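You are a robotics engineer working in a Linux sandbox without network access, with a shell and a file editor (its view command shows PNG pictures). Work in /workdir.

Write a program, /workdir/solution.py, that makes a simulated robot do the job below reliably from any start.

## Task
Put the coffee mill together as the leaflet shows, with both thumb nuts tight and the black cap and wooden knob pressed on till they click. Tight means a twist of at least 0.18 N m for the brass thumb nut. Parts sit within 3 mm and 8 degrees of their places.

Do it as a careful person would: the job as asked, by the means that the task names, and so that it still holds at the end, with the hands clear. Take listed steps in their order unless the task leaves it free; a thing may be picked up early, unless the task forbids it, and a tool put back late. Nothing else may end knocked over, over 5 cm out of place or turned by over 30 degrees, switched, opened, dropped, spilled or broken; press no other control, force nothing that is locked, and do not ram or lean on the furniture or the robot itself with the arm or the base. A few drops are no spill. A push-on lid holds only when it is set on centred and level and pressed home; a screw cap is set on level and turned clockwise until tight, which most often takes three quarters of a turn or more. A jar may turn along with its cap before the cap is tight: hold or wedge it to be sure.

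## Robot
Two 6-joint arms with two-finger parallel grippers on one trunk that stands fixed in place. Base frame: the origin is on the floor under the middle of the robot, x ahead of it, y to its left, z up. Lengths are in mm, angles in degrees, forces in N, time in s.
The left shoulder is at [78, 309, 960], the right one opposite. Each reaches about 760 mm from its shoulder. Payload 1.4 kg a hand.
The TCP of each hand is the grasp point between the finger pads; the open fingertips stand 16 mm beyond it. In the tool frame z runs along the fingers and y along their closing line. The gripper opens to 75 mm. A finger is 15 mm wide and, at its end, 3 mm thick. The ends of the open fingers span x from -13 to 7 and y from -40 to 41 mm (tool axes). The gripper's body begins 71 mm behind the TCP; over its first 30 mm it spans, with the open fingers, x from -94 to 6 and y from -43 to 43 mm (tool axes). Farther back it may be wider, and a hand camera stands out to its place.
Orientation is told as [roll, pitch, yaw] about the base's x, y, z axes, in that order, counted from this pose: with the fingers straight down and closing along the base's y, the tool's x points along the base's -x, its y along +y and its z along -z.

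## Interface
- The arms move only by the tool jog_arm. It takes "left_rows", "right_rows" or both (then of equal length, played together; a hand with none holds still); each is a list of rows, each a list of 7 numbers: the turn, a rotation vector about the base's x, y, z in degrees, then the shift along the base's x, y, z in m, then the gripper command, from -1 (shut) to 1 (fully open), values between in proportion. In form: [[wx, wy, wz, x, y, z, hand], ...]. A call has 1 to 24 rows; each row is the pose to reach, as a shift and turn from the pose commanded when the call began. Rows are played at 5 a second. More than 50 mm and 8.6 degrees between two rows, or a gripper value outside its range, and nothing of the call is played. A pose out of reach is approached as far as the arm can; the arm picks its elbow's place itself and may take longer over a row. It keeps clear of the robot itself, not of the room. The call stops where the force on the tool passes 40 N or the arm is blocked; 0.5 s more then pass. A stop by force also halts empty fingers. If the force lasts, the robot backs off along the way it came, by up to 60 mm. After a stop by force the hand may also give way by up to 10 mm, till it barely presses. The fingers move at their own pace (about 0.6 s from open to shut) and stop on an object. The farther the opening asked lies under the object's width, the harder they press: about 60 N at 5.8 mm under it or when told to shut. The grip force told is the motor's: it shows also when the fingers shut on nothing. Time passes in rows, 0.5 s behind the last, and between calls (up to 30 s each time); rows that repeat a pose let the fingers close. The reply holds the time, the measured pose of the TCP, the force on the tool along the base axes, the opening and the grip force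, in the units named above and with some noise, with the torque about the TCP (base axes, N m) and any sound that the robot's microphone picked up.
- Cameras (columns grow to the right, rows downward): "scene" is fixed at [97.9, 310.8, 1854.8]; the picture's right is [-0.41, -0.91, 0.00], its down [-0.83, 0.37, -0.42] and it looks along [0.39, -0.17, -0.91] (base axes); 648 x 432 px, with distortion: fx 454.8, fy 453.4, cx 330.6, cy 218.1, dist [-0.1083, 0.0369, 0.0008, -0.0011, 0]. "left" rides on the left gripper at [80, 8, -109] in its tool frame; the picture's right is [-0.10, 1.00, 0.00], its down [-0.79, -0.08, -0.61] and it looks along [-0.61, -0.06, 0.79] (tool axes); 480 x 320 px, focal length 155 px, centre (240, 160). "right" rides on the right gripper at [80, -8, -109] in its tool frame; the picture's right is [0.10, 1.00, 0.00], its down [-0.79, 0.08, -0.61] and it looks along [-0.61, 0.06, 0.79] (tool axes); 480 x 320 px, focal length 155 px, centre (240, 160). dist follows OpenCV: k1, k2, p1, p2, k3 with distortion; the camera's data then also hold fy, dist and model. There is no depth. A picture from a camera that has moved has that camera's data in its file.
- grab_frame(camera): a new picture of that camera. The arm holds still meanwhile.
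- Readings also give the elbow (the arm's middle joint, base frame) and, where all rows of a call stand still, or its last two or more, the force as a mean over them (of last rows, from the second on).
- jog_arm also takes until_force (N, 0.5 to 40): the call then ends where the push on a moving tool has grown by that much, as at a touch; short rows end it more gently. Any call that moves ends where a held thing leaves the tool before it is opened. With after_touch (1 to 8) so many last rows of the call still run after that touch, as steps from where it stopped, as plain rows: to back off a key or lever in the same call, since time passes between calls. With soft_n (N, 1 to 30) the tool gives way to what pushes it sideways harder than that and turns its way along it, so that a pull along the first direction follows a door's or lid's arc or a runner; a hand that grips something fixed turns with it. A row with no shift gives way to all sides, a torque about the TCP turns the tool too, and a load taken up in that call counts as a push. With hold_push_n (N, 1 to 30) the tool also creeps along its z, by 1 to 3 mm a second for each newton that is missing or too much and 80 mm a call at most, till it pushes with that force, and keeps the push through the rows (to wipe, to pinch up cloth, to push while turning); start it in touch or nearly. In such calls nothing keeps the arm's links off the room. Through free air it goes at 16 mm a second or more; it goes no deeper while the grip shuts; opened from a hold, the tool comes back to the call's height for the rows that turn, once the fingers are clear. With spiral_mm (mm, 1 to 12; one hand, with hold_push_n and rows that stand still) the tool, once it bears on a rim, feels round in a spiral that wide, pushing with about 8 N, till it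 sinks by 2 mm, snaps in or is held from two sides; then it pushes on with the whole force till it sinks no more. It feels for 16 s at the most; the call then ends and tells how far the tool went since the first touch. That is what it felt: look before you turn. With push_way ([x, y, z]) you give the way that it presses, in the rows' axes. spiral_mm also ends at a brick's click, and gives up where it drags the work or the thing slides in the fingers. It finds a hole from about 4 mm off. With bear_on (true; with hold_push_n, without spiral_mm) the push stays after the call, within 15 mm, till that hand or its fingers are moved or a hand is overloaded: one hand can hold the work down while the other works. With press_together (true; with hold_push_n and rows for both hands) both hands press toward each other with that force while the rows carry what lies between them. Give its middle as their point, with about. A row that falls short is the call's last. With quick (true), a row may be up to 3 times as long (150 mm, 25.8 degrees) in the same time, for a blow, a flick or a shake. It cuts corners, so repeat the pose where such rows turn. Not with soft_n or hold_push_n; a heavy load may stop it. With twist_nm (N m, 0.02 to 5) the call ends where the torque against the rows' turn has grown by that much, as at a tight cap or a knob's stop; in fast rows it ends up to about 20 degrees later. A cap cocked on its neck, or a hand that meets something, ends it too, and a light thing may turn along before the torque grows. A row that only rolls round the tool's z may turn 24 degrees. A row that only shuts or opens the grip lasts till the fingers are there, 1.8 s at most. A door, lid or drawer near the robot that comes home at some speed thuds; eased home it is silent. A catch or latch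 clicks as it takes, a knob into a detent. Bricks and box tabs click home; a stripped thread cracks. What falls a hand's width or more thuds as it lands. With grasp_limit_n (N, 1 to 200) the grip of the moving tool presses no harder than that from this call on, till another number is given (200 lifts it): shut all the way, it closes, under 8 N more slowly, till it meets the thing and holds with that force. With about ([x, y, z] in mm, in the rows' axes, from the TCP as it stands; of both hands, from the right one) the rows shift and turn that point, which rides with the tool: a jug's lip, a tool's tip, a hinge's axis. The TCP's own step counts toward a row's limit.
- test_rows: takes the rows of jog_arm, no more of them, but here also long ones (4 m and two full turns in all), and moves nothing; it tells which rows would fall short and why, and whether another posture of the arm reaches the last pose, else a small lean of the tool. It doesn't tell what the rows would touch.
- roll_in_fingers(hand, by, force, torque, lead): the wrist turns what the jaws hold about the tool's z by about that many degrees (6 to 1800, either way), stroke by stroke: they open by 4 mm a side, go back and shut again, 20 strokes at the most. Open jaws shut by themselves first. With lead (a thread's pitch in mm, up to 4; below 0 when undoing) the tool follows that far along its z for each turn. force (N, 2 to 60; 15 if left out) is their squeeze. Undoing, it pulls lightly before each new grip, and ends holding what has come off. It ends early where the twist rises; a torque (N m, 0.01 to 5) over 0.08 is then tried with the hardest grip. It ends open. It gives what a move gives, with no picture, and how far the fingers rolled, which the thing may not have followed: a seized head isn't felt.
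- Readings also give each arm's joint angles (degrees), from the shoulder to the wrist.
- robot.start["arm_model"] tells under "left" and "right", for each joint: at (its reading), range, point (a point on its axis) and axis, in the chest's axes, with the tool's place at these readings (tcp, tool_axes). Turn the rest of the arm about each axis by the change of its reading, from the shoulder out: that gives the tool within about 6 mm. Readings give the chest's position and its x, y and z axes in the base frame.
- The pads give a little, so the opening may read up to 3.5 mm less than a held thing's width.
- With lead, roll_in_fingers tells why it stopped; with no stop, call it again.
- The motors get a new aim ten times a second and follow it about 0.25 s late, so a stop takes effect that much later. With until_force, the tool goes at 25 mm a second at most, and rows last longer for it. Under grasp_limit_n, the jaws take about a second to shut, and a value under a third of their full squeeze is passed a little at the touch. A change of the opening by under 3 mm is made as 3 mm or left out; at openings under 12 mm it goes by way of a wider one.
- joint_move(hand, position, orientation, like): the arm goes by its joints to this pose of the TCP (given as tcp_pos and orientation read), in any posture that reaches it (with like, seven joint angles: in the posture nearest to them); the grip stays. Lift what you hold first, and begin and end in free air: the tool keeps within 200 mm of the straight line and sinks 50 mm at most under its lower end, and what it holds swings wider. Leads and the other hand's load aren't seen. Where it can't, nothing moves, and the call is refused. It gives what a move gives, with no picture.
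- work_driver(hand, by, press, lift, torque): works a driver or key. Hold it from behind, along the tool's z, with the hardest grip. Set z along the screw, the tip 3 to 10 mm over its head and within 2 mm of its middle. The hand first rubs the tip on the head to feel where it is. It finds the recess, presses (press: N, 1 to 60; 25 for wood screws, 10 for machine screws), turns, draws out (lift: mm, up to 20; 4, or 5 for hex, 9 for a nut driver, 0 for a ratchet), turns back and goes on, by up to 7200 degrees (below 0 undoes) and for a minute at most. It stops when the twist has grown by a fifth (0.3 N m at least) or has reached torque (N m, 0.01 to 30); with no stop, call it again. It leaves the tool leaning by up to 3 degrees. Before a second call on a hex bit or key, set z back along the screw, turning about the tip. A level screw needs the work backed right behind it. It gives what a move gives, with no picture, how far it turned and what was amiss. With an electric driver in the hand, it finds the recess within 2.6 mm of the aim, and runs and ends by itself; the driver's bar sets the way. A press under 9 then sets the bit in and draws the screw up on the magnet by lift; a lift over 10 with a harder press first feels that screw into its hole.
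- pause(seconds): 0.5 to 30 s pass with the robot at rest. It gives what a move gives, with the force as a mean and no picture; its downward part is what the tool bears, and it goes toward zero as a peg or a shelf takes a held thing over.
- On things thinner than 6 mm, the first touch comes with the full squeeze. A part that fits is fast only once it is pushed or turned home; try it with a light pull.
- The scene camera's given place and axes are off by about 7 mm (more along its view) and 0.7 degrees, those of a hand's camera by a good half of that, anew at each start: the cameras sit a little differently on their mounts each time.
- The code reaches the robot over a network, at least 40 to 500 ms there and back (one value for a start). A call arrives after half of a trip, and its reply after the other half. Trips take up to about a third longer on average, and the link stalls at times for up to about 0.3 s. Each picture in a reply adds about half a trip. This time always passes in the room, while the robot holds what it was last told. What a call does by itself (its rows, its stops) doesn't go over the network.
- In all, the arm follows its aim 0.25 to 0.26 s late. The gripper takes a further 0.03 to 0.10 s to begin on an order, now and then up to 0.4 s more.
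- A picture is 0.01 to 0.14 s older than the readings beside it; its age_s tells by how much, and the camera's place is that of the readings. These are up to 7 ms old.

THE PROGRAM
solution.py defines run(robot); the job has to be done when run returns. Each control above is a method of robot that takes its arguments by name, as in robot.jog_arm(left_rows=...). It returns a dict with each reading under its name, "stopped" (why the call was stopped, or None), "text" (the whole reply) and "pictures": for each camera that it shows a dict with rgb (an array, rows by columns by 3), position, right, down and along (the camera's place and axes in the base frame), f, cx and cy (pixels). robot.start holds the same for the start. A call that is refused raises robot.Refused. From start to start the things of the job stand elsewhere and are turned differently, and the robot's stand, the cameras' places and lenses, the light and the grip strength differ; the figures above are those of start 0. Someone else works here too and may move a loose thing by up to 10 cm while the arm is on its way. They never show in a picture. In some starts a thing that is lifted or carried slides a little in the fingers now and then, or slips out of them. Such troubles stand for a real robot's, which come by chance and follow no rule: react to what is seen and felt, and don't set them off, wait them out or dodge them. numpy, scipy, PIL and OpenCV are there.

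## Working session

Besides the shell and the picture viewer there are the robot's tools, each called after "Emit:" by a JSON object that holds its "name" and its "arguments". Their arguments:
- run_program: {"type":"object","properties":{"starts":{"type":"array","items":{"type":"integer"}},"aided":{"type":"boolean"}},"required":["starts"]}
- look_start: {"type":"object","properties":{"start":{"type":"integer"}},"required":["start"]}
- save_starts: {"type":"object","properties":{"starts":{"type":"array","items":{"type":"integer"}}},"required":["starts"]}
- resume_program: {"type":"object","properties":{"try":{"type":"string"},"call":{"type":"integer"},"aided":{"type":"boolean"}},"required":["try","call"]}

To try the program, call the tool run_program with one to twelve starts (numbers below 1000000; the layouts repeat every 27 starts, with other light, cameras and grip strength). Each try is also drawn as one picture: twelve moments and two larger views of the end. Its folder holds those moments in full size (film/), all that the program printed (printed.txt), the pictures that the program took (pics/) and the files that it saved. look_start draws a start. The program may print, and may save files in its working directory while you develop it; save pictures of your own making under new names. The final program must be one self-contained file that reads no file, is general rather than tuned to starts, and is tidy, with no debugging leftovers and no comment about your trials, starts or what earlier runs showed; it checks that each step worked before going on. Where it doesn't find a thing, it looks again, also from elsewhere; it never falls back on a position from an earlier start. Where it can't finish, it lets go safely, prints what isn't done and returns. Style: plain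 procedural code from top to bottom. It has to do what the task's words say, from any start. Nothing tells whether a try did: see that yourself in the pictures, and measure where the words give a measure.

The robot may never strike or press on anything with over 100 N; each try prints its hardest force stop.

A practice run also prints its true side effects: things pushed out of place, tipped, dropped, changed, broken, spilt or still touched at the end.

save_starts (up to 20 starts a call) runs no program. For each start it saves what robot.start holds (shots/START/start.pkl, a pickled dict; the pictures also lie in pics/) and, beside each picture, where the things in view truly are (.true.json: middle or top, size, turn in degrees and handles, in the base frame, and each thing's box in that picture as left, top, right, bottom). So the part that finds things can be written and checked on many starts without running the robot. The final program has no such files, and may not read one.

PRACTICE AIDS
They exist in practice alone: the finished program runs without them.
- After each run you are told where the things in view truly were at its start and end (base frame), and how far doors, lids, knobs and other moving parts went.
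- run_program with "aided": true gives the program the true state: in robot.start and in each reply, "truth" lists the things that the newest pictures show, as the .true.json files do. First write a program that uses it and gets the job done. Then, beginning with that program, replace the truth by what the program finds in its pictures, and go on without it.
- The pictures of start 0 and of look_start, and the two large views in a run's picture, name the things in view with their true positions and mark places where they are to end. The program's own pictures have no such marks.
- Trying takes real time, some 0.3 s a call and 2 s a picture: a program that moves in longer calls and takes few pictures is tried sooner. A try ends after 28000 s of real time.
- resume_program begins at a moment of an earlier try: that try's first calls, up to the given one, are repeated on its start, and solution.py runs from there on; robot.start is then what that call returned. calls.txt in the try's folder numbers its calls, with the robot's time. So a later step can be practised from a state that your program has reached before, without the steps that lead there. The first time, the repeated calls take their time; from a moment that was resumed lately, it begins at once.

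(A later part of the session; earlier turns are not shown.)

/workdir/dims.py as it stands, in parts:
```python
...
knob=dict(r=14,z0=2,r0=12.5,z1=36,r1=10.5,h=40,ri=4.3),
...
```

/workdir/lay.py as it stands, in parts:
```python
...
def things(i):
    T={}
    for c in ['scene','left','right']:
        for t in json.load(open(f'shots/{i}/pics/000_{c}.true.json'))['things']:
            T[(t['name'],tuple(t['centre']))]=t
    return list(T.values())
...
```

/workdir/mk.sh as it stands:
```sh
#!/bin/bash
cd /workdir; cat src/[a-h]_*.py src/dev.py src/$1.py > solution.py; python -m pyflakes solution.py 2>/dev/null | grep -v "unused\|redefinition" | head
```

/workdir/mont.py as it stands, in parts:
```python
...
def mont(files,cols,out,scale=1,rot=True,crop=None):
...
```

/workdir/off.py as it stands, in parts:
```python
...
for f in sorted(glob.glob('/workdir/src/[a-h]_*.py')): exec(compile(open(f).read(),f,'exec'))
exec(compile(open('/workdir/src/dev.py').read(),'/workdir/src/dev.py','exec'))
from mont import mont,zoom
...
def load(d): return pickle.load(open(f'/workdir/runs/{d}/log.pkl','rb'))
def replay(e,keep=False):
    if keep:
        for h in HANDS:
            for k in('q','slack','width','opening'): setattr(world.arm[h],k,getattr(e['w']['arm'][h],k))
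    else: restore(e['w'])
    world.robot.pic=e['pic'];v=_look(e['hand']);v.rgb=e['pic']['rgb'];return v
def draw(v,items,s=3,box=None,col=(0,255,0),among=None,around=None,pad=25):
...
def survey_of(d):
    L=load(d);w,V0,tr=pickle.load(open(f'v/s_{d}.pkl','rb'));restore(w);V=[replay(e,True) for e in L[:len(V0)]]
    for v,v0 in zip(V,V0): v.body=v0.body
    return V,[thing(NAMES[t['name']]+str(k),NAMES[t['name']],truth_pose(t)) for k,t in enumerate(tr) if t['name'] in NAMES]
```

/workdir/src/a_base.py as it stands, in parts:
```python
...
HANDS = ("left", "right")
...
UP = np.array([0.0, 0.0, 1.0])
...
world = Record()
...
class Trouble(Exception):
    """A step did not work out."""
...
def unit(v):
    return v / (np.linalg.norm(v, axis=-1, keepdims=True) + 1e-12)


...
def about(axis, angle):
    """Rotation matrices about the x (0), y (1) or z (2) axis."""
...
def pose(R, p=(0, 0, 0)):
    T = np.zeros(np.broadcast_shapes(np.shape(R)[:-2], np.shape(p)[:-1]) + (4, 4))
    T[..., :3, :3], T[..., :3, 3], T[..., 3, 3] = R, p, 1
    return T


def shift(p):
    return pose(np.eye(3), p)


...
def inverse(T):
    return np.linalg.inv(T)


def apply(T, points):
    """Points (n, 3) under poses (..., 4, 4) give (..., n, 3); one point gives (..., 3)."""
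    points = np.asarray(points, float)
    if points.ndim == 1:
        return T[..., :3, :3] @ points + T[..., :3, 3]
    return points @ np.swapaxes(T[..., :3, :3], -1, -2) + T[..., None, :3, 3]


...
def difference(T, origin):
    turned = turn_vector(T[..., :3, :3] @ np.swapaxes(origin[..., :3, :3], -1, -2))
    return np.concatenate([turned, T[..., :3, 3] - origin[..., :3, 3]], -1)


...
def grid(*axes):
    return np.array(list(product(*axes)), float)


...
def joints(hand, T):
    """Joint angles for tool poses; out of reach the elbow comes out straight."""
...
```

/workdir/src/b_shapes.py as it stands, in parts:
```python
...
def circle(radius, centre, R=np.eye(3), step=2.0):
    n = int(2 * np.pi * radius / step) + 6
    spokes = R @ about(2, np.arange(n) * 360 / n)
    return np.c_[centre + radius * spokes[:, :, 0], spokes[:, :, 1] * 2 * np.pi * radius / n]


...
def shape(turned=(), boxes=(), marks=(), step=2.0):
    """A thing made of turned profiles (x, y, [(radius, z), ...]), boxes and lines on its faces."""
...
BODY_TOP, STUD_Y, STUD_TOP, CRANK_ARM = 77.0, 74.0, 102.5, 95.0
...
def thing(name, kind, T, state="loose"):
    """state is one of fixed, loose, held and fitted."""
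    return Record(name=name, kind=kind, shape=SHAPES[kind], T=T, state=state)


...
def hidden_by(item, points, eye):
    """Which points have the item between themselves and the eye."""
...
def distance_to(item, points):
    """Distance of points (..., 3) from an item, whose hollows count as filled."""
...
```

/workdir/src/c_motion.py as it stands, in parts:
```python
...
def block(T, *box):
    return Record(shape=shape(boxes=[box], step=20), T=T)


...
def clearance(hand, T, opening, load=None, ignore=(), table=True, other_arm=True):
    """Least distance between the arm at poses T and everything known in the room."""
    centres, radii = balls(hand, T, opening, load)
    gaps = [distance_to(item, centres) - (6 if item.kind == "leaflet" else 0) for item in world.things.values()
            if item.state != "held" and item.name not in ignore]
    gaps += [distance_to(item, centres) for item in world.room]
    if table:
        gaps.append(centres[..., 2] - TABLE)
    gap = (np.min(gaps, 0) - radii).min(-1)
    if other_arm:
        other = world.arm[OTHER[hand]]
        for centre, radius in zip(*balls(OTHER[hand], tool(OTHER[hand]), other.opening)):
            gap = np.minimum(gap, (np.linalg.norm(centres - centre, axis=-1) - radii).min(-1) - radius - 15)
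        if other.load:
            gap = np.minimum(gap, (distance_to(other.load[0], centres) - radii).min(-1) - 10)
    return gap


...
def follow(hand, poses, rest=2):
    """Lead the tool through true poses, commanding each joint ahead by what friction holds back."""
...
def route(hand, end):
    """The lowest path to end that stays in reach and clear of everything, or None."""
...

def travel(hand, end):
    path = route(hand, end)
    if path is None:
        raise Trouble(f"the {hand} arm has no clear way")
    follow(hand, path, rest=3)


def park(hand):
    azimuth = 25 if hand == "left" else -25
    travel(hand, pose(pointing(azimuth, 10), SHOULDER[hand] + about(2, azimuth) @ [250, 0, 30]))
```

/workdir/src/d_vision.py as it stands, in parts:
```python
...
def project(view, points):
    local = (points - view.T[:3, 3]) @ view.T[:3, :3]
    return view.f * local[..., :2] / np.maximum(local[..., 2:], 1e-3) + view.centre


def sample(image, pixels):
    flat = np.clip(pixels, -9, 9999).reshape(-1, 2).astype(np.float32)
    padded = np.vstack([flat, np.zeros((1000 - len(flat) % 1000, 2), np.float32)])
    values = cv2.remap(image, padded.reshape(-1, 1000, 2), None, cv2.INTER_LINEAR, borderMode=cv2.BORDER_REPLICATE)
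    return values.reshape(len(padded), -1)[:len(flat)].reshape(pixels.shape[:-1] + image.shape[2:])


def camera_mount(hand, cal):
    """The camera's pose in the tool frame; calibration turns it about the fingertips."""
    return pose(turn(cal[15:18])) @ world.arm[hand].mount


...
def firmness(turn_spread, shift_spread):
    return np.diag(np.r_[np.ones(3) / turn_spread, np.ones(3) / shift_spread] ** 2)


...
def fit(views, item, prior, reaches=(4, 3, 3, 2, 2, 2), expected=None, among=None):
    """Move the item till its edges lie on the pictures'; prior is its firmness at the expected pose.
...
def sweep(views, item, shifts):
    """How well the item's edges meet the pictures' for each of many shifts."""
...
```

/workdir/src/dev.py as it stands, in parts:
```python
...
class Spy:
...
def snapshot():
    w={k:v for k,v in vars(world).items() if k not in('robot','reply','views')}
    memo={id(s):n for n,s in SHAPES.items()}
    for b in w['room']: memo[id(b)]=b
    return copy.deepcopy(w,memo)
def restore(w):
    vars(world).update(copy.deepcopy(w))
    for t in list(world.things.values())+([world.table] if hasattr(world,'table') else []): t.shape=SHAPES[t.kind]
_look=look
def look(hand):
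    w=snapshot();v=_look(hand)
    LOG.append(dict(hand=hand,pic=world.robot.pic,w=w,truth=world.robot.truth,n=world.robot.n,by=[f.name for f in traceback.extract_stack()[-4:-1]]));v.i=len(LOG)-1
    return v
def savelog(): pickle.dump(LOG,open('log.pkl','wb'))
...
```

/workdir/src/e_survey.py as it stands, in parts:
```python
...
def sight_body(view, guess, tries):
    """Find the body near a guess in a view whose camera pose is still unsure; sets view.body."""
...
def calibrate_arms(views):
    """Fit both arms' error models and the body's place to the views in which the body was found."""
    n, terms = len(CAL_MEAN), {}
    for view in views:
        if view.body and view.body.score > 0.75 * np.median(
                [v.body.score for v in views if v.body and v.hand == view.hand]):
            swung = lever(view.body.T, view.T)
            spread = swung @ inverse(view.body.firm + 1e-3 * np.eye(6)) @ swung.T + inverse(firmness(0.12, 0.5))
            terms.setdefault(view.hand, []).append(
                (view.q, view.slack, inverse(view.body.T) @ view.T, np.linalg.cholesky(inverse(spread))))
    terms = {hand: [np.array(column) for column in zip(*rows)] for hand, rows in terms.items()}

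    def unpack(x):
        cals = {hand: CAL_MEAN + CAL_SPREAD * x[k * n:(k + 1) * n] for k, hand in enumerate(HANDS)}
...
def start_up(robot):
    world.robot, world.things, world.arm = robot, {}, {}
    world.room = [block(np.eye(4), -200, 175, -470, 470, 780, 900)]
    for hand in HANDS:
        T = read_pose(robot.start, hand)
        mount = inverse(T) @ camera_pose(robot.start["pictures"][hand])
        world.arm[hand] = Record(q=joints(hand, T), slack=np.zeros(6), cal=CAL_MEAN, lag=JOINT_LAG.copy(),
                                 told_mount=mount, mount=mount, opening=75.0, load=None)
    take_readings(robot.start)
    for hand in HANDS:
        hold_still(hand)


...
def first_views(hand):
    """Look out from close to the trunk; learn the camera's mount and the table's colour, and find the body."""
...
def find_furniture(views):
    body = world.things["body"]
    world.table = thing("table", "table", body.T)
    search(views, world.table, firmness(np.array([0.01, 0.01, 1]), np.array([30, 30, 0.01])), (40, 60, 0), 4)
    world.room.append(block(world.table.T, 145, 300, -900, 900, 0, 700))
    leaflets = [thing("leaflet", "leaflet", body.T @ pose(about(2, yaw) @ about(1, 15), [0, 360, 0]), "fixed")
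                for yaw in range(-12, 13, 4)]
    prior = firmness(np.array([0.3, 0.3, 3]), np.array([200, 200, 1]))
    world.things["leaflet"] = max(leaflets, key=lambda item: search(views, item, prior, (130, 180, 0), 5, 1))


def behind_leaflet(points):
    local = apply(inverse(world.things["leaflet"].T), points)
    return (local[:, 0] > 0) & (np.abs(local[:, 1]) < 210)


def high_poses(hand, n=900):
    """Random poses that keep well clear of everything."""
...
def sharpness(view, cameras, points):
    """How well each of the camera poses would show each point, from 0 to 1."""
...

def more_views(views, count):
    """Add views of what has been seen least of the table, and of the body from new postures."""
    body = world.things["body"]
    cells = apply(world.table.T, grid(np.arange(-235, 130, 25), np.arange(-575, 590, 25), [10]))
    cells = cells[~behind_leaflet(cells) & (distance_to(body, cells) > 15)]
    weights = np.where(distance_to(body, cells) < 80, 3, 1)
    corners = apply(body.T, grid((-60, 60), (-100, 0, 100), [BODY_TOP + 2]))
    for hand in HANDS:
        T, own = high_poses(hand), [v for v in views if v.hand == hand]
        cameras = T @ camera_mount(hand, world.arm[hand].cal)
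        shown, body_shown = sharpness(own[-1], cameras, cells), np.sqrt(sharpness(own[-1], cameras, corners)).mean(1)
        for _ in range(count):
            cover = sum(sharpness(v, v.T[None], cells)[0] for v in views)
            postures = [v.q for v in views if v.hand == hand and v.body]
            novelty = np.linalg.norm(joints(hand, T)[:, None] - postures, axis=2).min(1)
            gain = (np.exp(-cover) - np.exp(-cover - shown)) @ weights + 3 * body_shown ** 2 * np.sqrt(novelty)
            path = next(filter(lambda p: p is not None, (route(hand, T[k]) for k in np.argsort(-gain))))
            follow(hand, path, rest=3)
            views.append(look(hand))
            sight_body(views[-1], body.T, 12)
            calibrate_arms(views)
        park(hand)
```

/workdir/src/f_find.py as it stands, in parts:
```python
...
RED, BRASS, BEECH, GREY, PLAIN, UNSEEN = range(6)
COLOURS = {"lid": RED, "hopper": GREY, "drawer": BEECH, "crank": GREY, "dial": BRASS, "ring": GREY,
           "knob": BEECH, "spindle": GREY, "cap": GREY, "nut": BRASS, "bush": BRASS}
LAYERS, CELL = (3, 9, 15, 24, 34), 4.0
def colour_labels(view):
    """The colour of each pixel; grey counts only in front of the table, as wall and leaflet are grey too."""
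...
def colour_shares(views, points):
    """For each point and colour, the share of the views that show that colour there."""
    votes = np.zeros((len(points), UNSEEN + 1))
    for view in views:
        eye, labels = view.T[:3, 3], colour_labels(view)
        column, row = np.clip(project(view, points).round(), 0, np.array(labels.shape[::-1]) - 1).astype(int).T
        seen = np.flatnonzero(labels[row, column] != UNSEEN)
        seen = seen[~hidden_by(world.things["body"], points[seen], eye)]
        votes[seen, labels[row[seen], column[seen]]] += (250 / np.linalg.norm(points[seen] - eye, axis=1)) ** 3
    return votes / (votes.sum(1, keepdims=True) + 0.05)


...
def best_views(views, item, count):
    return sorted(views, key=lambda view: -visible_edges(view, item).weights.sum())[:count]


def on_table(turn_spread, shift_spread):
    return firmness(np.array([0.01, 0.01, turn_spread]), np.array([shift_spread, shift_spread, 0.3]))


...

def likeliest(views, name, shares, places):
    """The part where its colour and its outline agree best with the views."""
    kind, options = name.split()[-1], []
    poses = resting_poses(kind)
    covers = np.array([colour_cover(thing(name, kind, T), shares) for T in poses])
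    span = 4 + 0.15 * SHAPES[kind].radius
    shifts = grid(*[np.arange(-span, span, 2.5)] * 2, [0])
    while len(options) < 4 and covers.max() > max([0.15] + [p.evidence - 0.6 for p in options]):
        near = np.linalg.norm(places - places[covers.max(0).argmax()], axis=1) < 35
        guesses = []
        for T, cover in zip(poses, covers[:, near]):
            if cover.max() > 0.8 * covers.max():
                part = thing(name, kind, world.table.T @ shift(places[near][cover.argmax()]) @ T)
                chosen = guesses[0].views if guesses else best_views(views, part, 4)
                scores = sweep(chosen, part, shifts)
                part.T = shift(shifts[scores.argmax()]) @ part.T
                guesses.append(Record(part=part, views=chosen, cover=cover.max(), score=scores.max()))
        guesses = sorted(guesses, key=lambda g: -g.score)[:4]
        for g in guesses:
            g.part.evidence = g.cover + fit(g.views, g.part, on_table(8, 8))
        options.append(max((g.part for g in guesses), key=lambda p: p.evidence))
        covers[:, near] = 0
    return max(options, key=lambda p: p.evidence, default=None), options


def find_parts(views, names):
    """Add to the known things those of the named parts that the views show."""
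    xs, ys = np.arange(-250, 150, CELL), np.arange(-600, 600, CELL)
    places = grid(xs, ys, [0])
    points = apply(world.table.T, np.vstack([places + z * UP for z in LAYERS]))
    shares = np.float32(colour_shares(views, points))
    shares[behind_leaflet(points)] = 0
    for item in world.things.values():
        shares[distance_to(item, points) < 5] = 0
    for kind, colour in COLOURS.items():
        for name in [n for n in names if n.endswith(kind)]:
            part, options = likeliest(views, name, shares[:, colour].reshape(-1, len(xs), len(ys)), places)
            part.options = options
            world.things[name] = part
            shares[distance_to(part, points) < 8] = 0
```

```bash
cd /workdir && python - <<'E'
s=open('src/f_find.py').read()
s=s.replace("g.cover + fit(g.views, g.part, on_table(8, 8))","g.cover / 2 + fit(g.views, g.part, on_table(8, 8))")
s=s.replace("covers.max() > max([0.15] + [p.evidence - 0.6 for p in options])","covers.max() > max([0.15] + [2 * p.evidence - 1 for p in options])")
s=s.replace("default=None), options","default=None)")
a=s.index('def find_parts')
s=s[:a]+'''def hole_evidence(views, knob):
    """Positive where the views show a dark spot at the end of the knob that is taken to be its hole."""
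    evidence = 0.0
    for view in views:
        eye = apply(inverse(knob.T), view.T[:3, 3])
        seen = Record(**vars(knob))
        if unit(eye)[2] < -0.2 and fit([view], seen, firmness(1, 2)) > 0.15:
            hole, face = (apply(seen.T, circle(radius, [0, 0, 0])[:, :3]) for radius in (1.5, 8))
            if not sample(view.mask, project(view, face)).any() and not any(
                    hidden_by(t, face, view.T[:3, 3]).any() for t in world.things.values() if t.kind != "knob"):
                dark, bright = (np.median(sample(view.tone, project(view, p))[:, 0]) for p in (hole, face))
                evidence += (bright - dark - 0.11) * (1000 * eye[2] / (eye @ eye)) ** 2
    return evidence


def choose_knob_end(views, knob):
    turned = Record(**{**vars(knob), "T": knob.T @ pose(about(1, 180), 2 * knob.shape.middle)})
    if hole_evidence(views, turned) > hole_evidence(views, knob):
        knob.T = turned.T


def find_parts(views):
    """Add to the known things those of the missing parts that the views show."""
    xs, ys = np.arange(-250, 150, CELL), np.arange(-600, 600, CELL)
    places = grid(xs, ys, [0])
    floor = apply(world.table.T, places)
    shares = np.float32([colour_shares(views, floor + z * UP) for z in LAYERS])
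    shares[:, behind_leaflet(floor)] = 0
    known = list(world.things.values())
    for name in [name for name in COLOURS if name not in world.things]:
        while known:
            shares[:, distance_to(known.pop(), floor[:, None] + np.outer(LAYERS, UP)).min(1) < 6] = 0
        part = likeliest(views, name, shares[..., COLOURS[name]].reshape(-1, len(xs), len(ys)), places)
        if part and part.evidence > 0.53 and part.score > 0.25:
            if name == "knob":
                choose_knob_end(views, part)
            world.things[name] = part
            known.append(part)


def look_for_parts(views):
    """Look from more and more places till all parts are found."""
    for _ in range(4):
        if views:
            find_parts(views)
        missing = [name for name in COLOURS if name not in world.things]
        if not missing:
            return
        more_views(views, 3)
    raise Trouble("not found: " + ", ".join(missing))


def survey():
    for hand in HANDS:
        park(hand)
    views = first_views("left") + first_views("right")
    calibrate_arms(views)
    find_furniture(views)
    more_views(views, 8, calibrating=True)
    look_for_parts(views)


'''
s=s.replace('''"nut": BRASS,''','''"left nut": BRASS, "right nut": BRASS,''')
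s=s.replace('''        eye, labels = view.T[:3, 3], colour_labels(view)
''','''        eye, labels = view.T[:3, 3], view.labels
''').replace('''    shares = np.float32([colour''','''    for view in views:
        view.labels = colour_labels(view)
    shares = np.float32([colour''')
open('src/f_find.py','w').write(s)
s=open('src/e_survey.py').read()
a=s.index('def more_views')
s=s[:a]+'''def more_views(views, count, calibrating=False):
    """Add views of what has been seen least of the table and, for calibrating, of the body from new postures."""
    body = world.things["body"]
    cells = apply(world.table.T, grid(np.arange(-235, 130, 25), np.arange(-575, 590, 25), [10]))
    cells = cells[~behind_leaflet(cells) & (distance_to(body, cells) > 15)]
    weights = np.where(distance_to(body, cells) < 80, 3, 1)
    corners = apply(body.T, grid((-60, 60), (-100, 0, 100), [BODY_TOP + 2]))
    world.room["unknown"] = block(world.table.T, -260, 145, -900, 900, 0, 140)
    for hand in HANDS:
        T, sample_view = high_poses(hand), look(hand)
        cameras = T @ camera_mount(hand, world.arm[hand].cal)
        shown = sharpness(sample_view, cameras, cells)
        body_shown = np.sqrt(sharpness(sample_view, cameras, corners)).mean(1)
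        for _ in range(count):
            cover = sum(sharpness(v, v.T[None], cells)[0] for v in views)
            gain = (np.exp(-cover) - np.exp(-cover - shown)) @ weights
            if calibrating:
                postures = [sample_view.q] + [v.q for v in views if v.hand == hand]
                gain += 3 * body_shown ** 2 * np.linalg.norm(joints(hand, T)[:, None] - postures, axis=2).min(1) ** 0.5
            travel(hand, *T[np.argsort(-gain)])
            views.append(look(hand))
            if calibrating:
                sight_body(views[-1], body.T, 12)
                calibrate_arms(views)
        park(hand)
    del world.room["unknown"]


'''
s=s.replace("world.room = [block(np.eye(4), -200, 175, -470, 470, 780, 900)]",'world.room = {"chest": block(np.eye(4), -200, 175, -470, 470, 780, 900)}')
s=s.replace("world.room.append(block(world.table.T, 145, 300, -900, 900, 0, 700))",'world.room["wall"] = block(world.table.T, 145, 300, -900, 900, 0, 700)')
open('src/e_survey.py','w').write(s)
s=open('src/c_motion.py').read()
s=s.replace("for item in world.room]","for item in world.room.values()]")
s=s.replace('''def travel(hand, end):
    path = route(hand, end)
    if path is None:
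        raise Trouble(f"the {hand} arm has no clear way")
    follow(hand, path, rest=3)
''','''def travel(hand, *ends):
    """Go to the first of the poses to which there is a clear way."""
    for end in ends:
        path = route(hand, end)
        if path is not None:
            return follow(hand, path, rest=3)
    raise Trouble(f"the {hand} arm has no clear way")
''')
open('src/c_motion.py','w').write(s)
s=open('src/dev.py').read()
s=s.replace("for b in w['room']: memo","for b in w['room'].values(): memo")
s=s.replace("    vars(world).update(copy.deepcopy(w))\n","    vars(world).update(copy.deepcopy(w))\n    if isinstance(world.room,list): world.room=dict(zip(('chest','wall'),world.room))\n")
s+='''def mark(tag):
    w=snapshot();w['call']=world.robot.n+getattr(world,'call',0);pickle.dump(w,open(f'w_{tag}.pkl','wb'));print('MARK',tag,w['call'])
'''
open('src/dev.py','w').write(s)
E
cat > src/ex3.py <<'E'
def run(robot):
    start_up(Spy(robot));t0=time.process_time()
    try:
        survey();mark('survey')
        print(round(time.process_time()-t0),' '.join('%s %.2f'%(n[:7],t.evidence) for n,t in world.things.items() if t.state=='loose'))
    finally:
        savelog()
E
./mk.sh ex3
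cat > t1.py <<'E'
exec(open('off.py').read())
for d in sys.argv[1:]:
    V,tr=survey_of(d)
    P=pickle.load(open(f'v/p_{d}.pkl','rb'))
    t=time.process_time();find_parts(V);print(d,round(time.process_time()-t,1))
    for n in COLOURS:
        if n not in world.things: print('  missing',n);continue
        p=world.things[n]
        e=min((np.linalg.norm(p.T[:3,3]-T[:3,3]),difference(p.T,T)[2]) for _,k,T in P if k==p.kind)
        if e[0]>3 or p.evidence<0.62: print('  %-10s'%n,'err %.1f %4.0f'%e,'%.2f %.2f'%(p.evidence,p.score))
    pickle.dump(snapshot(),open('v/w_%s.pkl'%d.split('start')[1],'wb'))
E
python t1.py 010_start{0,3} 011_start{13..17} > v/o1 & python t1.py 011_start{18..24} > v/o2; wait; cat v/o1 v/o2
```

```text
010_start0 5.7
010_start3 6.3
011_start13 5.0
011_start14 6.3
011_start15 5.2
011_start16 5.5
  spindle    err 3.3 -140 0.58 0.33
011_start17 6.4
011_start18 5.4
011_start19 5.0
011_start20 6.9
011_start21 5.0
011_start22 6.4
  knob       err 268.7    0 0.94 0.65
011_start23 6.6
  crank      err 3.1   -0 0.82 0.51
011_start24 5.8
```

```bash
cd /workdir && cat > t2.py <<'E'
exec(open('off.py').read())
V,tr=survey_of('011_start22')
w=pickle.load(open('v/w_22.pkl','rb'));restore(w);k=world.things['knob']
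print(k.T,{n:t.T[:3,3] for n,t in world.things.items()})
mont([draw(v,[k,world.things['drawer']],4,around=k.T[:3,3],pad=40) for v in best_views(V,k,4)],4,'v/a.png')
E
python t2.py
```

```text
[[  -0.     -0.87    0.49  632.51]
 [   0.      0.49    0.87 -207.78]
 [  -1.      0.      0.    753.81]
 [   0.      0.      0.      1.  ]] {'body': array([509.12,  90.94, 740.  ]), 'leaflet': array([531.51, 430.63, 738.54]), 'lid': array([337.4 , 196.22, 740.06]), 'hopper': array([361.81,  11.45, 739.62]), 'drawer': array([ 606.84, -186.45,  739.05]), 'crank': array([488.99, -87.08, 739.94]), 'dial': array([435.24, 548.51, 740.14]), 'ring': array([449.14, 309.93, 739.79]), 'knob': array([ 632.51, -207.78,  753.81]), 'spindle': array([309.38, 504.35, 740.45]), 'cap': array([379.67, 278.57, 739.71]), 'left nut': array([ 445.09, -183.08,  739.96]), 'right nut': array([ 461.3 , -361.79,  739.95]), 'bush': array([425.6 , 372.83, 739.88])}
```

View /workdir/v/a.png

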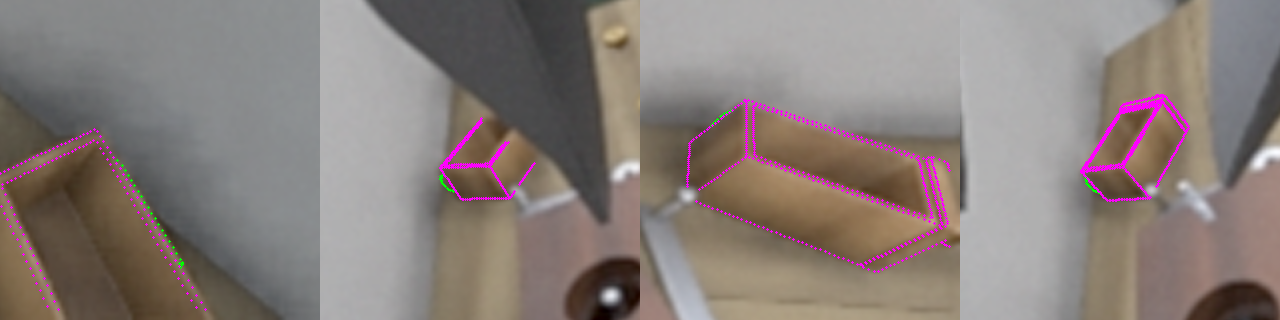

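```bash
cd /workdir && python - <<'E'
s=open('src/f_find.py').read()
s=s.replace('''            g.part.evidence = g.cover / 2 + fit(g.views, g.part, on_table(8, 8))
''','''            fit(g.views, g.part, on_table(8, 8))
            g.part.evidence = (g.cover / 2 + g.part.score) * (g.part.seen > 25 and gap_around(g.part) > -3)
''').replace('''def likeliest''','''def gap_around(part):
    """Distance from a part to the nearest other thing."""
    points = apply(part.T, part.shape.edges[::4, :3])
    return min(distance_to(item, points).min() for item in world.things.values() if item.name != part.name)


def likeliest''')
open('src/f_find.py','w').write(s)
E
python t1.py 011_start22; ./mk.sh ex3
```

```text
011_start22 6.5
```

Emit:
{"name": "run_program", "arguments": {"starts": [1,2,4,5,6,7,8,9,10,11,12], "aided": true}}

```text
start 1: the program ran to its end; ended at 156 s after 60 calls; force stops 0; side effects: none; picture: runs/015_start1/film.png
truly, at the start (base frame, mm): grounds drawer middle [552.0, -314.0, 761.0], turned -30.0 degrees; ring burr middle [588.0, 70.0, 749.0], turned -45.0 degrees; burr spindle middle [501.0, 229.0, 806.0], turned 134.0 degrees; bean hopper middle [437.0, -231.0, 763.0], turned -94.0 degrees; brass bush middle [498.0, 415.0, 749.0], turned -103.0 degrees; hopper lid middle [386.0, 195.0, 752.0], turned -54.0 degrees; grind dial middle [320.0, 39.0, 749.0], turned 33.0 degrees; mill crank middle [334.0, -196.0, 755.0], turned 42.0 degrees; brass thumb nut middle [279.0, -286.0, 749.0], turned 92.0 degrees; brass thumb nut middle [294.0, -79.0, 749.0], turned 150.0 degrees; black spindle cap middle [447.0, 338.0, 750.0], turned 144.0 degrees; wooden crank knob middle [451.0, -389.0, 754.0], turned 12.0 degrees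; leaflet middle [610.0, 339.0, 888.0], turned -94.0 degrees
truly, at the end (base frame, mm): grounds drawer middle [552.0, -314.0, 761.0], turned -30.0 degrees; ring burr middle [588.0, 70.0, 749.0], turned -45.0 degrees; burr spindle middle [501.0, 229.0, 806.0], turned 134.0 degrees; bean hopper middle [437.0, -231.0, 763.0], turned -94.0 degrees; brass bush middle [498.0, 415.0, 749.0], turned -103.0 degrees; hopper lid middle [386.0, 195.0, 752.0], turned -54.0 degrees; grind dial middle [320.0, 39.0, 749.0], turned 33.0 degrees; mill crank middle [334.0, -196.0, 755.0], turned 42.0 degrees; brass thumb nut middle [279.0, -286.0, 749.0], turned 92.0 degrees; brass thumb nut middle [294.0, -79.0, 749.0], turned 150.0 degrees; black spindle cap middle [447.0, 338.0, 750.0], turned 144.0 degrees; wooden crank knob middle [451.0, -389.0, 754.0], turned 12.0 degrees; leaflet middle [610.0, 339.0, 888.0], turned -94.0 degrees
MARK survey 60
21 lid 1.13 hopper 0.87 drawer 0.69 crank 0.91 dial 0.86 ring 0.75 knob 0.67 spindle 0.84 cap 0.85 left nu 1.11 right n 0.92 bush 0.78

start 2: the program ran to its end; ended at 140 s after 58 calls; force stops 0; side effects: none; picture: runs/015_start2/film.png
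truly, at the start (base frame, mm): grounds drawer middle [501.0, -382.0, 761.0], turned -102.0 degrees; burr spindle middle [351.0, 116.0, 806.0], turned 74.0 degrees; bean hopper middle [460.0, -222.0, 763.0], turned 48.0 degrees; brass bush middle [479.0, 320.0, 749.0], turned -90.0 degrees; hopper lid middle [355.0, 246.0, 752.0], turned -95.0 degrees; grind dial middle [338.0, 384.0, 749.0], turned -24.0 degrees; mill crank middle [304.0, -148.0, 755.0], turned -104.0 degrees; brass thumb nut middle [584.0, -240.0, 749.0], turned -168.0 degrees; brass thumb nut middle [340.0, -430.0, 749.0], turned -22.0 degrees; black spindle cap middle [427.0, 456.0, 750.0], turned 25.0 degrees; wooden crank knob middle [607.0, -101.0, 754.0], turned -84.0 degrees; leaflet middle [591.0, 380.0, 888.0], turned -92.0 degrees
truly, at the end (base frame, mm): grounds drawer middle [501.0, -382.0, 761.0], turned -102.0 degrees; burr spindle middle [351.0, 116.0, 806.0], turned 74.0 degrees; bean hopper middle [460.0, -222.0, 763.0], turned 48.0 degrees; brass bush middle [479.0, 320.0, 749.0], turned -90.0 degrees; hopper lid middle [355.0, 246.0, 752.0], turned -95.0 degrees; grind dial middle [338.0, 384.0, 749.0], turned -24.0 degrees; mill crank middle [304.0, -148.0, 755.0], turned -104.0 degrees; brass thumb nut middle [584.0, -240.0, 749.0], turned -168.0 degrees; brass thumb nut middle [340.0, -430.0, 749.0], turned -22.0 degrees; black spindle cap middle [427.0, 456.0, 750.0], turned 25.0 degrees; wooden crank knob middle [607.0, -101.0, 754.0], turned -84.0 degrees; leaflet middle [591.0, 380.0, 888.0], turned -92.0 degrees
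MARK survey 58
21 lid 1.04 hopper 0.83 drawer 0.69 crank 0.92 dial 1.01 ring 0.60 knob 0.68 spindle 0.87 cap 0.93 left nu 0.95 right n 0.96 bush 0.91

start 4: the program ran to its end; ended at 164 s after 60 calls; force stops 0; side effects: none; picture: runs/015_start4/film.png
truly, at the start (base frame, mm): grounds drawer middle [564.0, -211.0, 761.0], turned 31.0 degrees; ring burr middle [333.0, 119.0, 749.0], turned -169.0 degrees; burr spindle middle [408.0, 636.0, 806.0], turned 98.0 degrees; bean hopper middle [424.0, 153.0, 763.0], turned 91.0 degrees; brass bush middle [535.0, 439.0, 749.0], turned -170.0 degrees; hopper lid middle [450.0, 339.0, 752.0], turned 96.0 degrees; grind dial middle [461.0, 434.0, 749.0], turned 108.0 degrees; mill crank middle [564.0, -60.0, 755.0], turned 23.0 degrees; brass thumb nut middle [409.0, -26.0, 749.0], turned 147.0 degrees; brass thumb nut middle [357.0, -301.0, 749.0], turned -70.0 degrees; black spindle cap middle [390.0, 480.0, 750.0], turned 150.0 degrees; wooden crank knob middle [399.0, -202.0, 754.0], turned -75.0 degrees
truly, at the end (base frame, mm): grounds drawer middle [564.0, -211.0, 761.0], turned 31.0 degrees; ring burr middle [333.0, 119.0, 749.0], turned -169.0 degrees; burr spindle middle [408.0, 636.0, 806.0], turned 98.0 degrees; bean hopper middle [424.0, 153.0, 763.0], turned 91.0 degrees; brass bush middle [535.0, 439.0, 749.0], turned -170.0 degrees; hopper lid middle [450.0, 339.0, 752.0], turned 96.0 degrees; grind dial middle [461.0, 434.0, 749.0], turned 108.0 degrees; mill crank middle [564.0, -60.0, 755.0], turned 23.0 degrees; brass thumb nut middle [409.0, -26.0, 749.0], turned 147.0 degrees; brass thumb nut middle [357.0, -301.0, 749.0], turned -70.0 degrees; black spindle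 cap middle [390.0, 480.0, 750.0], turned 150.0 degrees; wooden crank knob middle [399.0, -202.0, 754.0], turned -75.0 degrees; leaflet middle [629.0, 470.0, 888.0], turned -90.0 degrees
MARK survey 60
22 lid 0.96 hopper 0.75 drawer 0.60 crank 0.87 dial 0.89 ring 0.76 knob 0.95 spindle 0.64 cap 0.73 left nu 0.99 right n 1.10 bush 0.74

start 5: the program ran to its end; ended at 165 s after 60 calls; force stops 0; side effects: none; picture: runs/015_start5/film.png
truly, at the start (base frame, mm): grounds drawer middle [374.0, -367.0, 761.0], turned -11.0 degrees; ring burr middle [449.0, 333.0, 749.0], turned -132.0 degrees; burr spindle middle [345.0, -13.0, 806.0], turned 133.0 degrees; bean hopper middle [500.0, -252.0, 763.0], turned -86.0 degrees; brass bush middle [603.0, 22.0, 749.0], turned 170.0 degrees; hopper lid middle [354.0, 142.0, 752.0], turned -82.0 degrees; grind dial middle [455.0, 219.0, 749.0], turned 84.0 degrees; mill crank middle [595.0, -155.0, 755.0], turned -93.0 degrees; brass thumb nut middle [415.0, -168.0, 749.0], turned 96.0 degrees; brass thumb nut middle [338.0, -96.0, 749.0], turned 124.0 degrees; black spindle cap middle [371.0, 445.0, 750.0], turned 97.0 degrees; wooden crank knob middle [297.0, -216.0, 754.0], turned 86.0 degrees
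truly, at the end (base frame, mm): grounds drawer middle [374.0, -367.0, 761.0], turned -11.0 degrees; ring burr middle [449.0, 333.0, 749.0], turned -132.0 degrees; burr spindle middle [345.0, -13.0, 806.0], turned 133.0 degrees; bean hopper middle [500.0, -252.0, 763.0], turned -86.0 degrees; brass bush middle [603.0, 22.0, 749.0], turned 170.0 degrees; hopper lid middle [354.0, 142.0, 752.0], turned -82.0 degrees; grind dial middle [455.0, 219.0, 749.0], turned 84.0 degrees; mill crank middle [595.0, -155.0, 755.0], turned -93.0 degrees; brass thumb nut middle [415.0, -168.0, 749.0], turned 96.0 degrees; brass thumb nut middle [338.0, -96.0, 749.0], turned 124.0 degrees; wooden crank knob middle [297.0, -216.0, 754.0], turned 86.0 degrees; leaflet middle [598.0, 359.0, 888.0], turned -96.0 degrees
MARK survey 60
20 lid 1.07 hopper 0.85 drawer 0.72 crank 0.88 dial 1.02 ring 0.92 knob 0.78 spindle 0.72 cap 0.89 left nu 0.98 right n 0.95 bush 0.81

start 6: the program crashed; ended at 361 s after 132 calls; force stops 0; side effects: none; picture: runs/015_start6/film.png
truly, at the start (base frame, mm): grounds drawer middle [620.0, -215.0, 761.0], turned 9.0 degrees; ring burr middle [434.0, -50.0, 749.0], turned 147.0 degrees; bean hopper middle [556.0, -430.0, 763.0], turned -86.0 degrees; brass bush middle [525.0, 296.0, 749.0], turned 21.0 degrees; hopper lid middle [406.0, 384.0, 752.0], turned -116.0 degrees; grind dial middle [515.0, 468.0, 749.0], turned 172.0 degrees; mill crank middle [493.0, -218.0, 755.0], turned 135.0 degrees; brass thumb nut middle [376.0, -194.0, 749.0], turned -29.0 degrees; brass thumb nut middle [462.0, -438.0, 749.0], turned -151.0 degrees; black spindle cap middle [466.0, 169.0, 750.0], turned 163.0 degrees; wooden crank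 knob middle [366.0, -337.0, 754.0], turned -110.0 degrees; leaflet middle [631.0, 383.0, 888.0], turned -91.0 degrees
truly, at the end (base frame, mm): grounds drawer middle [620.0, -215.0, 761.0], turned 9.0 degrees; ring burr middle [434.0, -50.0, 749.0], turned 147.0 degrees; burr spindle middle [652.0, 47.0, 806.0], turned 87.0 degrees; bean hopper middle [556.0, -430.0, 763.0], turned -86.0 degrees; brass bush middle [525.0, 296.0, 749.0], turned 21.0 degrees; hopper lid middle [406.0, 384.0, 752.0], turned -116.0 degrees; grind dial middle [515.0, 468.0, 749.0], turned 172.0 degrees; mill crank middle [493.0, -218.0, 755.0], turned 135.0 degrees; brass thumb nut middle [376.0, -194.0, 749.0], turned -29.0 degrees; brass thumb nut middle [462.0, -438.0, 749.0], turned -151.0 degrees; black spindle cap middle [466.0, 169.0, 750.0], turned 163.0 degrees; wooden crank knob middle [366.0, -337.0, 754.0], turned -110.0 degrees; leaflet middle [631.0, 383.0, 888.0], turned -91.0 degrees
Traceback (most recent call last):
  File "solution.py", line 1101, in run
    survey();mark('survey')
    ~~~~~~^^
  File "solution.py", line 1062, in survey
    look_for_parts(views)
    ~~~~~~~~~~~~~~^^^^^^^
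  File "solution.py", line 1052, in look_for_parts
    raise Trouble("not found: " + ", ".join(missing))
<run_path>.Trouble: not found: spindle

start 7: the program ran to its end; ended at 156 s after 57 calls; force stops 0; side effects: none; picture: runs/015_start7/film.png
truly, at the start (base frame, mm): grounds drawer middle [447.0, -289.0, 761.0], turned 7.0 degrees; ring burr middle [352.0, 529.0, 749.0], turned 115.0 degrees; burr spindle middle [434.0, 341.0, 806.0], turned -14.0 degrees; bean hopper middle [563.0, -21.0, 763.0], turned 163.0 degrees; brass bush middle [425.0, 287.0, 749.0], turned -153.0 degrees; hopper lid middle [495.0, 425.0, 752.0], turned 75.0 degrees; grind dial middle [477.0, 102.0, 749.0], turned -133.0 degrees; mill crank middle [582.0, -172.0, 755.0], turned 22.0 degrees; brass thumb nut middle [569.0, -255.0, 749.0], turned -135.0 degrees; brass thumb nut middle [433.0, -135.0, 749.0], turned -72.0 degrees; black spindle cap middle [438.0, 575.0, 750.0], turned -32.0 degrees; wooden crank knob middle [414.0, -29.0, 754.0], turned -141.0 degrees; leaflet middle [652.0, 527.0, 888.0], turned -93.0 degrees
truly, at the end (base frame, mm): grounds drawer middle [447.0, -289.0, 761.0], turned 7.0 degrees; ring burr middle [352.0, 529.0, 749.0], turned 115.0 degrees; burr spindle middle [434.0, 341.0, 806.0], turned -14.0 degrees; bean hopper middle [563.0, -21.0, 763.0], turned 163.0 degrees; brass bush middle [425.0, 287.0, 749.0], turned -153.0 degrees; hopper lid middle [495.0, 425.0, 752.0], turned 75.0 degrees; grind dial middle [477.0, 102.0, 749.0], turned -133.0 degrees; mill crank middle [582.0, -172.0, 755.0], turned 22.0 degrees; brass thumb nut middle [569.0, -255.0, 749.0], turned -135.0 degrees; brass thumb nut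 middle [433.0, -135.0, 749.0], turned -72.0 degrees; black spindle cap middle [438.0, 575.0, 750.0], turned -32.0 degrees; wooden crank knob middle [414.0, -29.0, 754.0], turned -141.0 degrees; leaflet middle [652.0, 527.0, 888.0], turned -93.0 degrees
MARK survey 57
20 lid 0.91 hopper 0.80 drawer 0.65 crank 0.80 dial 0.89 ring 0.94 knob 0.83 spindle 0.78 cap 0.83 left nu 1.07 right n 0.93 bush 0.87

start 8: the program ran to its end; ended at 151 s after 57 calls; force stops 0; side effects: none; picture: runs/015_start8/film.png
truly, at the start (base frame, mm): grounds drawer middle [618.0, -213.0, 761.0], turned 97.0 degrees; ring burr middle [527.0, 169.0, 749.0], turned -17.0 degrees; burr spindle middle [543.0, 248.0, 806.0], turned 87.0 degrees; bean hopper middle [486.0, -338.0, 763.0], turned -178.0 degrees; brass bush middle [500.0, 469.0, 749.0], turned 60.0 degrees; hopper lid middle [420.0, 219.0, 752.0], turned 44.0 degrees; grind dial middle [452.0, 392.0, 749.0], turned -1.0 degrees; mill crank middle [560.0, -465.0, 755.0], turned -3.0 degrees; brass thumb nut middle [493.0, -141.0, 749.0], turned -137.0 degrees; brass thumb nut middle [475.0, -197.0, 749.0], turned -128.0 degrees; black spindle cap middle [527.0, 390.0, 750.0], turned -180.0 degrees; wooden crank knob middle [430.0, -96.0, 754.0], turned -35.0 degrees; leaflet middle [694.0, 367.0, 888.0], turned -97.0 degrees
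truly, at the end (base frame, mm): grounds drawer middle [618.0, -213.0, 761.0], turned 97.0 degrees; ring burr middle [527.0, 169.0, 749.0], turned -17.0 degrees; burr spindle middle [543.0, 248.0, 806.0], turned 87.0 degrees; bean hopper middle [486.0, -338.0, 763.0], turned -178.0 degrees; brass bush middle [500.0, 469.0, 749.0], turned 60.0 degrees; hopper lid middle [420.0, 219.0, 752.0], turned 44.0 degrees; grind dial middle [452.0, 392.0, 749.0], turned -1.0 degrees; mill crank middle [560.0, -465.0, 755.0], turned -3.0 degrees; brass thumb nut middle [493.0, -141.0, 749.0], turned -137.0 degrees; brass thumb nut middle [475.0, -197.0, 749.0], turned -128.0 degrees; black spindle cap middle [527.0, 390.0, 750.0], turned -180.0 degrees; wooden crank knob middle [430.0, -96.0, 754.0], turned -35.0 degrees; leaflet middle [694.0, 367.0, 888.0], turned -97.0 degrees
MARK survey 57
22 lid 1.10 hopper 0.86 drawer 0.55 crank 0.78 dial 0.99 ring 0.76 knob 0.76 spindle 0.65 cap 0.89 left nu 1.04 right n 1.05 bush 0.77

start 9: the program ran to its end; ended at 146 s after 59 calls; force stops 0; side effects: none; picture: runs/015_start9/film.png
truly, at the start (base frame, mm): grounds drawer middle [422.0, -403.0, 761.0], turned -163.0 degrees; ring burr middle [406.0, 117.0, 749.0], turned -140.0 degrees; burr spindle middle [667.0, 86.0, 806.0], turned -170.0 degrees; bean hopper middle [541.0, -229.0, 763.0], turned -96.0 degrees; brass bush middle [342.0, 342.0, 749.0], turned -71.0 degrees; hopper lid middle [446.0, 316.0, 752.0], turned -92.0 degrees; grind dial middle [479.0, 440.0, 749.0], turned 79.0 degrees; mill crank middle [411.0, -36.0, 755.0], turned -152.0 degrees; brass thumb nut middle [656.0, 28.0, 749.0], turned 35.0 degrees; brass thumb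 nut middle [422.0, -113.0, 749.0], turned -160.0 degrees; black spindle cap middle [388.0, 486.0, 750.0], turned 42.0 degrees; wooden crank knob middle [663.0, -421.0, 754.0], turned -12.0 degrees; leaflet middle [629.0, 384.0, 888.0], turned -87.0 degrees; red tape gun middle [260.0, 792.0, 769.0], turned 13.0 degrees
truly, at the end (base frame, mm): grounds drawer middle [422.0, -403.0, 761.0], turned -163.0 degrees; ring burr middle [406.0, 117.0, 749.0], turned -140.0 degrees; burr spindle middle [667.0, 86.0, 806.0], turned -170.0 degrees; bean hopper middle [541.0, -229.0, 763.0], turned -96.0 degrees; brass bush middle [342.0, 342.0, 749.0], turned -71.0 degrees; hopper lid middle [446.0, 316.0, 752.0], turned -92.0 degrees; grind dial middle [479.0, 440.0, 749.0], turned 79.0 degrees; mill crank middle [411.0, -36.0, 755.0], turned -152.0 degrees; brass thumb nut middle [656.0, 28.0, 749.0], turned 35.0 degrees; brass thumb nut middle [422.0, -113.0, 749.0], turned -160.0 degrees; black spindle cap middle [388.0, 486.0, 750.0], turned 42.0 degrees; wooden crank knob middle [663.0, -421.0, 754.0], turned -12.0 degrees; leaflet middle [629.0, 384.0, 888.0], turned -87.0 degrees
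MARK survey 59
20 lid 1.08 hopper 0.88 drawer 0.77 crank 1.04 dial 1.06 ring 0.98 knob 0.83 spindle 0.63 cap 0.95 left nu 1.14 right n 1.00 bush 0.94

start 10: the program ran to its end; ended at 197 s after 76 calls; force stops 0; side effects: none; picture: runs/015_start10/film.png
truly, at the start (base frame, mm): grounds drawer middle [547.0, -147.0, 761.0], turned 68.0 degrees; ring burr middle [469.0, 206.0, 749.0], turned -77.0 degrees; burr spindle middle [314.0, 370.0, 806.0], turned 140.0 degrees; bean hopper middle [343.0, 97.0, 763.0], turned -93.0 degrees; brass bush middle [474.0, 288.0, 749.0], turned -104.0 degrees; hopper lid middle [397.0, 466.0, 752.0], turned -177.0 degrees; grind dial middle [331.0, 275.0, 749.0], turned -169.0 degrees; mill crank middle [388.0, -277.0, 755.0], turned 0.0 degrees; brass thumb nut middle [367.0, -68.0, 749.0], turned -93.0 degrees; brass thumb nut middle [594.0, -411.0, 749.0], turned 31.0 degrees; black spindle cap middle [414.0, 313.0, 750.0], turned -134.0 degrees; wooden crank knob middle [363.0, -410.0, 754.0], turned -60.0 degrees
truly, at the end (base frame, mm): grounds drawer middle [547.0, -147.0, 761.0], turned 68.0 degrees; ring burr middle [469.0, 206.0, 749.0], turned -77.0 degrees; burr spindle middle [314.0, 370.0, 806.0], turned 140.0 degrees; bean hopper middle [343.0, 97.0, 763.0], turned -93.0 degrees; brass bush middle [474.0, 288.0, 749.0], turned -104.0 degrees; hopper lid middle [397.0, 466.0, 752.0], turned -177.0 degrees; grind dial middle [331.0, 275.0, 749.0], turned -169.0 degrees; mill crank middle [388.0, -277.0, 755.0], turned 0.0 degrees; brass thumb nut middle [367.0, -68.0, 749.0], turned -93.0 degrees; brass thumb nut middle [594.0, -411.0, 749.0], turned 31.0 degrees; black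 spindle cap middle [414.0, 313.0, 750.0], turned -134.0 degrees; wooden crank knob middle [363.0, -410.0, 754.0], turned -60.0 degrees; leaflet middle [575.0, 385.0, 888.0], turned -89.0 degrees
MARK survey 76
26 lid 0.93 hopper 0.90 crank 0.83 dial 1.01 ring 0.84 knob 0.79 spindle 0.79 cap 0.90 left nu 1.02 right n 0.77 bush 0.87 drawer 0.63

start 11: the program ran to its end; ended at 143 s after 58 calls; force stops 0; side effects: none; picture: runs/015_start11/film.png
truly, at the start (base frame, mm): grounds drawer middle [511.0, -353.0, 761.0], turned -105.0 degrees; ring burr middle [467.0, 448.0, 749.0], turned -16.0 degrees; burr spindle middle [465.0, 520.0, 806.0], turned 29.0 degrees; bean hopper middle [464.0, -80.0, 763.0], turned 179.0 degrees; brass bush middle [456.0, 363.0, 749.0], turned 61.0 degrees; hopper lid middle [410.0, 226.0, 752.0], turned -59.0 degrees; grind dial middle [395.0, 506.0, 749.0], turned 174.0 degrees; mill crank middle [600.0, -204.0, 755.0], turned -1.0 degrees; brass thumb nut middle [437.0, -215.0, 749.0], turned -178.0 degrees; brass thumb nut middle [378.0, 105.0, 749.0], turned 66.0 degrees; black spindle cap middle [385.0, 423.0, 750.0], turned -132.0 degrees; wooden crank knob middle [504.0, -227.0, 754.0], turned -78.0 degrees; leaflet middle [617.0, 429.0, 888.0], turned -94.0 degrees
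truly, at the end (base frame, mm): grounds drawer middle [511.0, -353.0, 761.0], turned -105.0 degrees; ring burr middle [467.0, 448.0, 749.0], turned -16.0 degrees; burr spindle middle [465.0, 520.0, 806.0], turned 29.0 degrees; bean hopper middle [464.0, -80.0, 763.0], turned 179.0 degrees; brass bush middle [456.0, 363.0, 749.0], turned 61.0 degrees; hopper lid middle [410.0, 226.0, 752.0], turned -59.0 degrees; grind dial middle [395.0, 506.0, 749.0], turned 174.0 degrees; mill crank middle [600.0, -204.0, 755.0], turned -1.0 degrees; brass thumb nut middle [437.0, -215.0, 749.0], turned -178.0 degrees; brass thumb nut middle [378.0, 105.0, 749.0], turned 66.0 degrees; black spindle cap middle [385.0, 423.0, 750.0], turned -132.0 degrees; wooden crank knob middle [504.0, -227.0, 754.0], turned -78.0 degrees; leaflet middle [617.0, 429.0, 888.0], turned -94.0 degrees
MARK survey 58
22 lid 1.02 hopper 0.80 drawer 0.65 crank 0.72 dial 0.94 ring 0.72 knob 0.80 spindle 0.67 cap 0.78 left nu 0.99 right n 0.97 bush 0.80

start 12: the program ran to its end; ended at 146 s after 58 calls; force stops 0; side effects: none; picture: runs/015_start12/film.png
truly, at the start (base frame, mm): grounds drawer middle [529.0, -423.0, 761.0], turned -60.0 degrees; ring burr middle [375.0, -98.0, 749.0], turned 45.0 degrees; burr spindle middle [381.0, 250.0, 806.0], turned 18.0 degrees; bean hopper middle [515.0, -245.0, 763.0], turned 168.0 degrees; brass bush middle [326.0, -4.0, 749.0], turned 9.0 degrees; hopper lid middle [386.0, 134.0, 752.0], turned -109.0 degrees; grind dial middle [414.0, 352.0, 749.0], turned 61.0 degrees; mill crank middle [350.0, -259.0, 755.0], turned -96.0 degrees; brass thumb nut middle [347.0, -473.0, 749.0], turned 3.0 degrees; brass thumb nut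 middle [424.0, -352.0, 749.0], turned -25.0 degrees; black spindle cap middle [304.0, 375.0, 750.0], turned 151.0 degrees; wooden crank knob middle [286.0, -91.0, 754.0], turned 134.0 degrees; leaflet middle [596.0, 333.0, 888.0], turned -91.0 degrees; red tape gun middle [254.0, 764.0, 769.0], turned 9.0 degrees
truly, at the end (base frame, mm): grounds drawer middle [529.0, -423.0, 761.0], turned -60.0 degrees; ring burr middle [375.0, -98.0, 749.0], turned 45.0 degrees; burr spindle middle [381.0, 250.0, 806.0], turned 18.0 degrees; bean hopper middle [515.0, -245.0, 763.0], turned 168.0 degrees; brass bush middle [326.0, -4.0, 749.0], turned 9.0 degrees; hopper lid middle [386.0, 134.0, 752.0], turned -109.0 degrees; grind dial middle [414.0, 352.0, 749.0], turned 61.0 degrees; mill crank middle [350.0, -259.0, 755.0], turned -96.0 degrees; brass thumb nut middle [347.0, -473.0, 749.0], turned 3.0 degrees; brass thumb nut middle [424.0, -352.0, 749.0], turned -25.0 degrees; black spindle cap middle [304.0, 375.0, 750.0], turned 151.0 degrees; wooden crank knob middle [286.0, -91.0, 754.0], turned 134.0 degrees; leaflet middle [596.0, 333.0, 888.0], turned -91.0 degrees; red tape gun middle [254.0, 764.0, 769.0], turned 9.0 degrees
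MARK survey 58
19 lid 1.16 hopper 0.88 drawer 0.72 crank 0.99 dial 1.05 ring 0.98 knob 0.78 spindle 0.90 cap 1.00 left nu 1.07 right n 0.99 bush 0.97
```

```bash
cd /workdir && for i in 1 2 4 5 7 8 9 10 11 12; do cp runs/015_start$i/w_survey.pkl v/w_$i.pkl; done; python - <<'E'
s=open('src/f_find.py').read()
s=s.replace('''def gap_around''','''def edge_cover(views, item, places):
    """For each cell of the table, how well the item's outline there meets the pictures' edges."""
    cover, tiles = np.zeros(len(places)), (places // 100 + 0.5) * [100, 100, 0]
    for tile in np.unique(tiles, axis=0):
        there, inside = thing(item.name, item.kind, world.table.T @ shift(tile)), (tiles == tile).all(1)
        cover[inside] = sweep(best_views(views, there, 4), there, (places[inside] - tile) @ world.table.T[:3, :3].T)
    return cover


def gap_around''')
s=s.replace('''    span = 4 + 0.15''','''    if kind == "spindle":  # It mirrors its surroundings, so its colour tells little.
        covers = covers / 4 + 1.5 * edge_cover(views, thing(name, kind, poses[0]), places)
    span = 4 + 0.15''')
open('src/f_find.py','w').write(s)
E
cat > t2.py <<'E'
exec(open('off.py').read())
for i in sys.argv[1:]:
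    L=load(f'015_start{i}')
    restore(L[-1]['w'] if i=='6' else pickle.load(open(f'v/w_{i}.pkl','rb')))
    old=world.things.pop('spindle',None)
    V=[replay(e,True) for e in L[:24]]
    t=time.process_time();find_parts(V);p=world.things['spindle'];print(i,time.process_time()-t,p.T[:3,3],old and old.T[:3,3],p.evidence,p.score)
    if i=='6': pickle.dump(snapshot(),open('v/w_6.pkl','wb'))
E
python t2.py 6 9 4 & python t2.py 8 11 5; wait
```

```text
8 4.8126855509999995 [539.79 239.32 739.52] [539.34 239.16 739.72] 0.7570817410762922 0.35670678958167196
11 4.449412776000001 [466.25 517.91 739.87] [466.16 517.86 739.89] 0.7352021130173341 0.39266949663700734
5 4.412762786 [348.05 -10.04 740.33] [347.69  -9.5  740.21] 0.7782341079858448 0.5120818710036662
6 4.800261218 [654.38  53.08 739.84] None 0.7297694372016161 0.40469855683378103
9 4.4971277370000005 [662.6   72.01 739.82] [662.09  71.68 740.06] 0.7492201897215776 0.43488270183505195
4 4.705432688 [408.18 643.46 739.84] [408.33 643.6  739.77] 0.6210220122601579 0.3530418026039739
```

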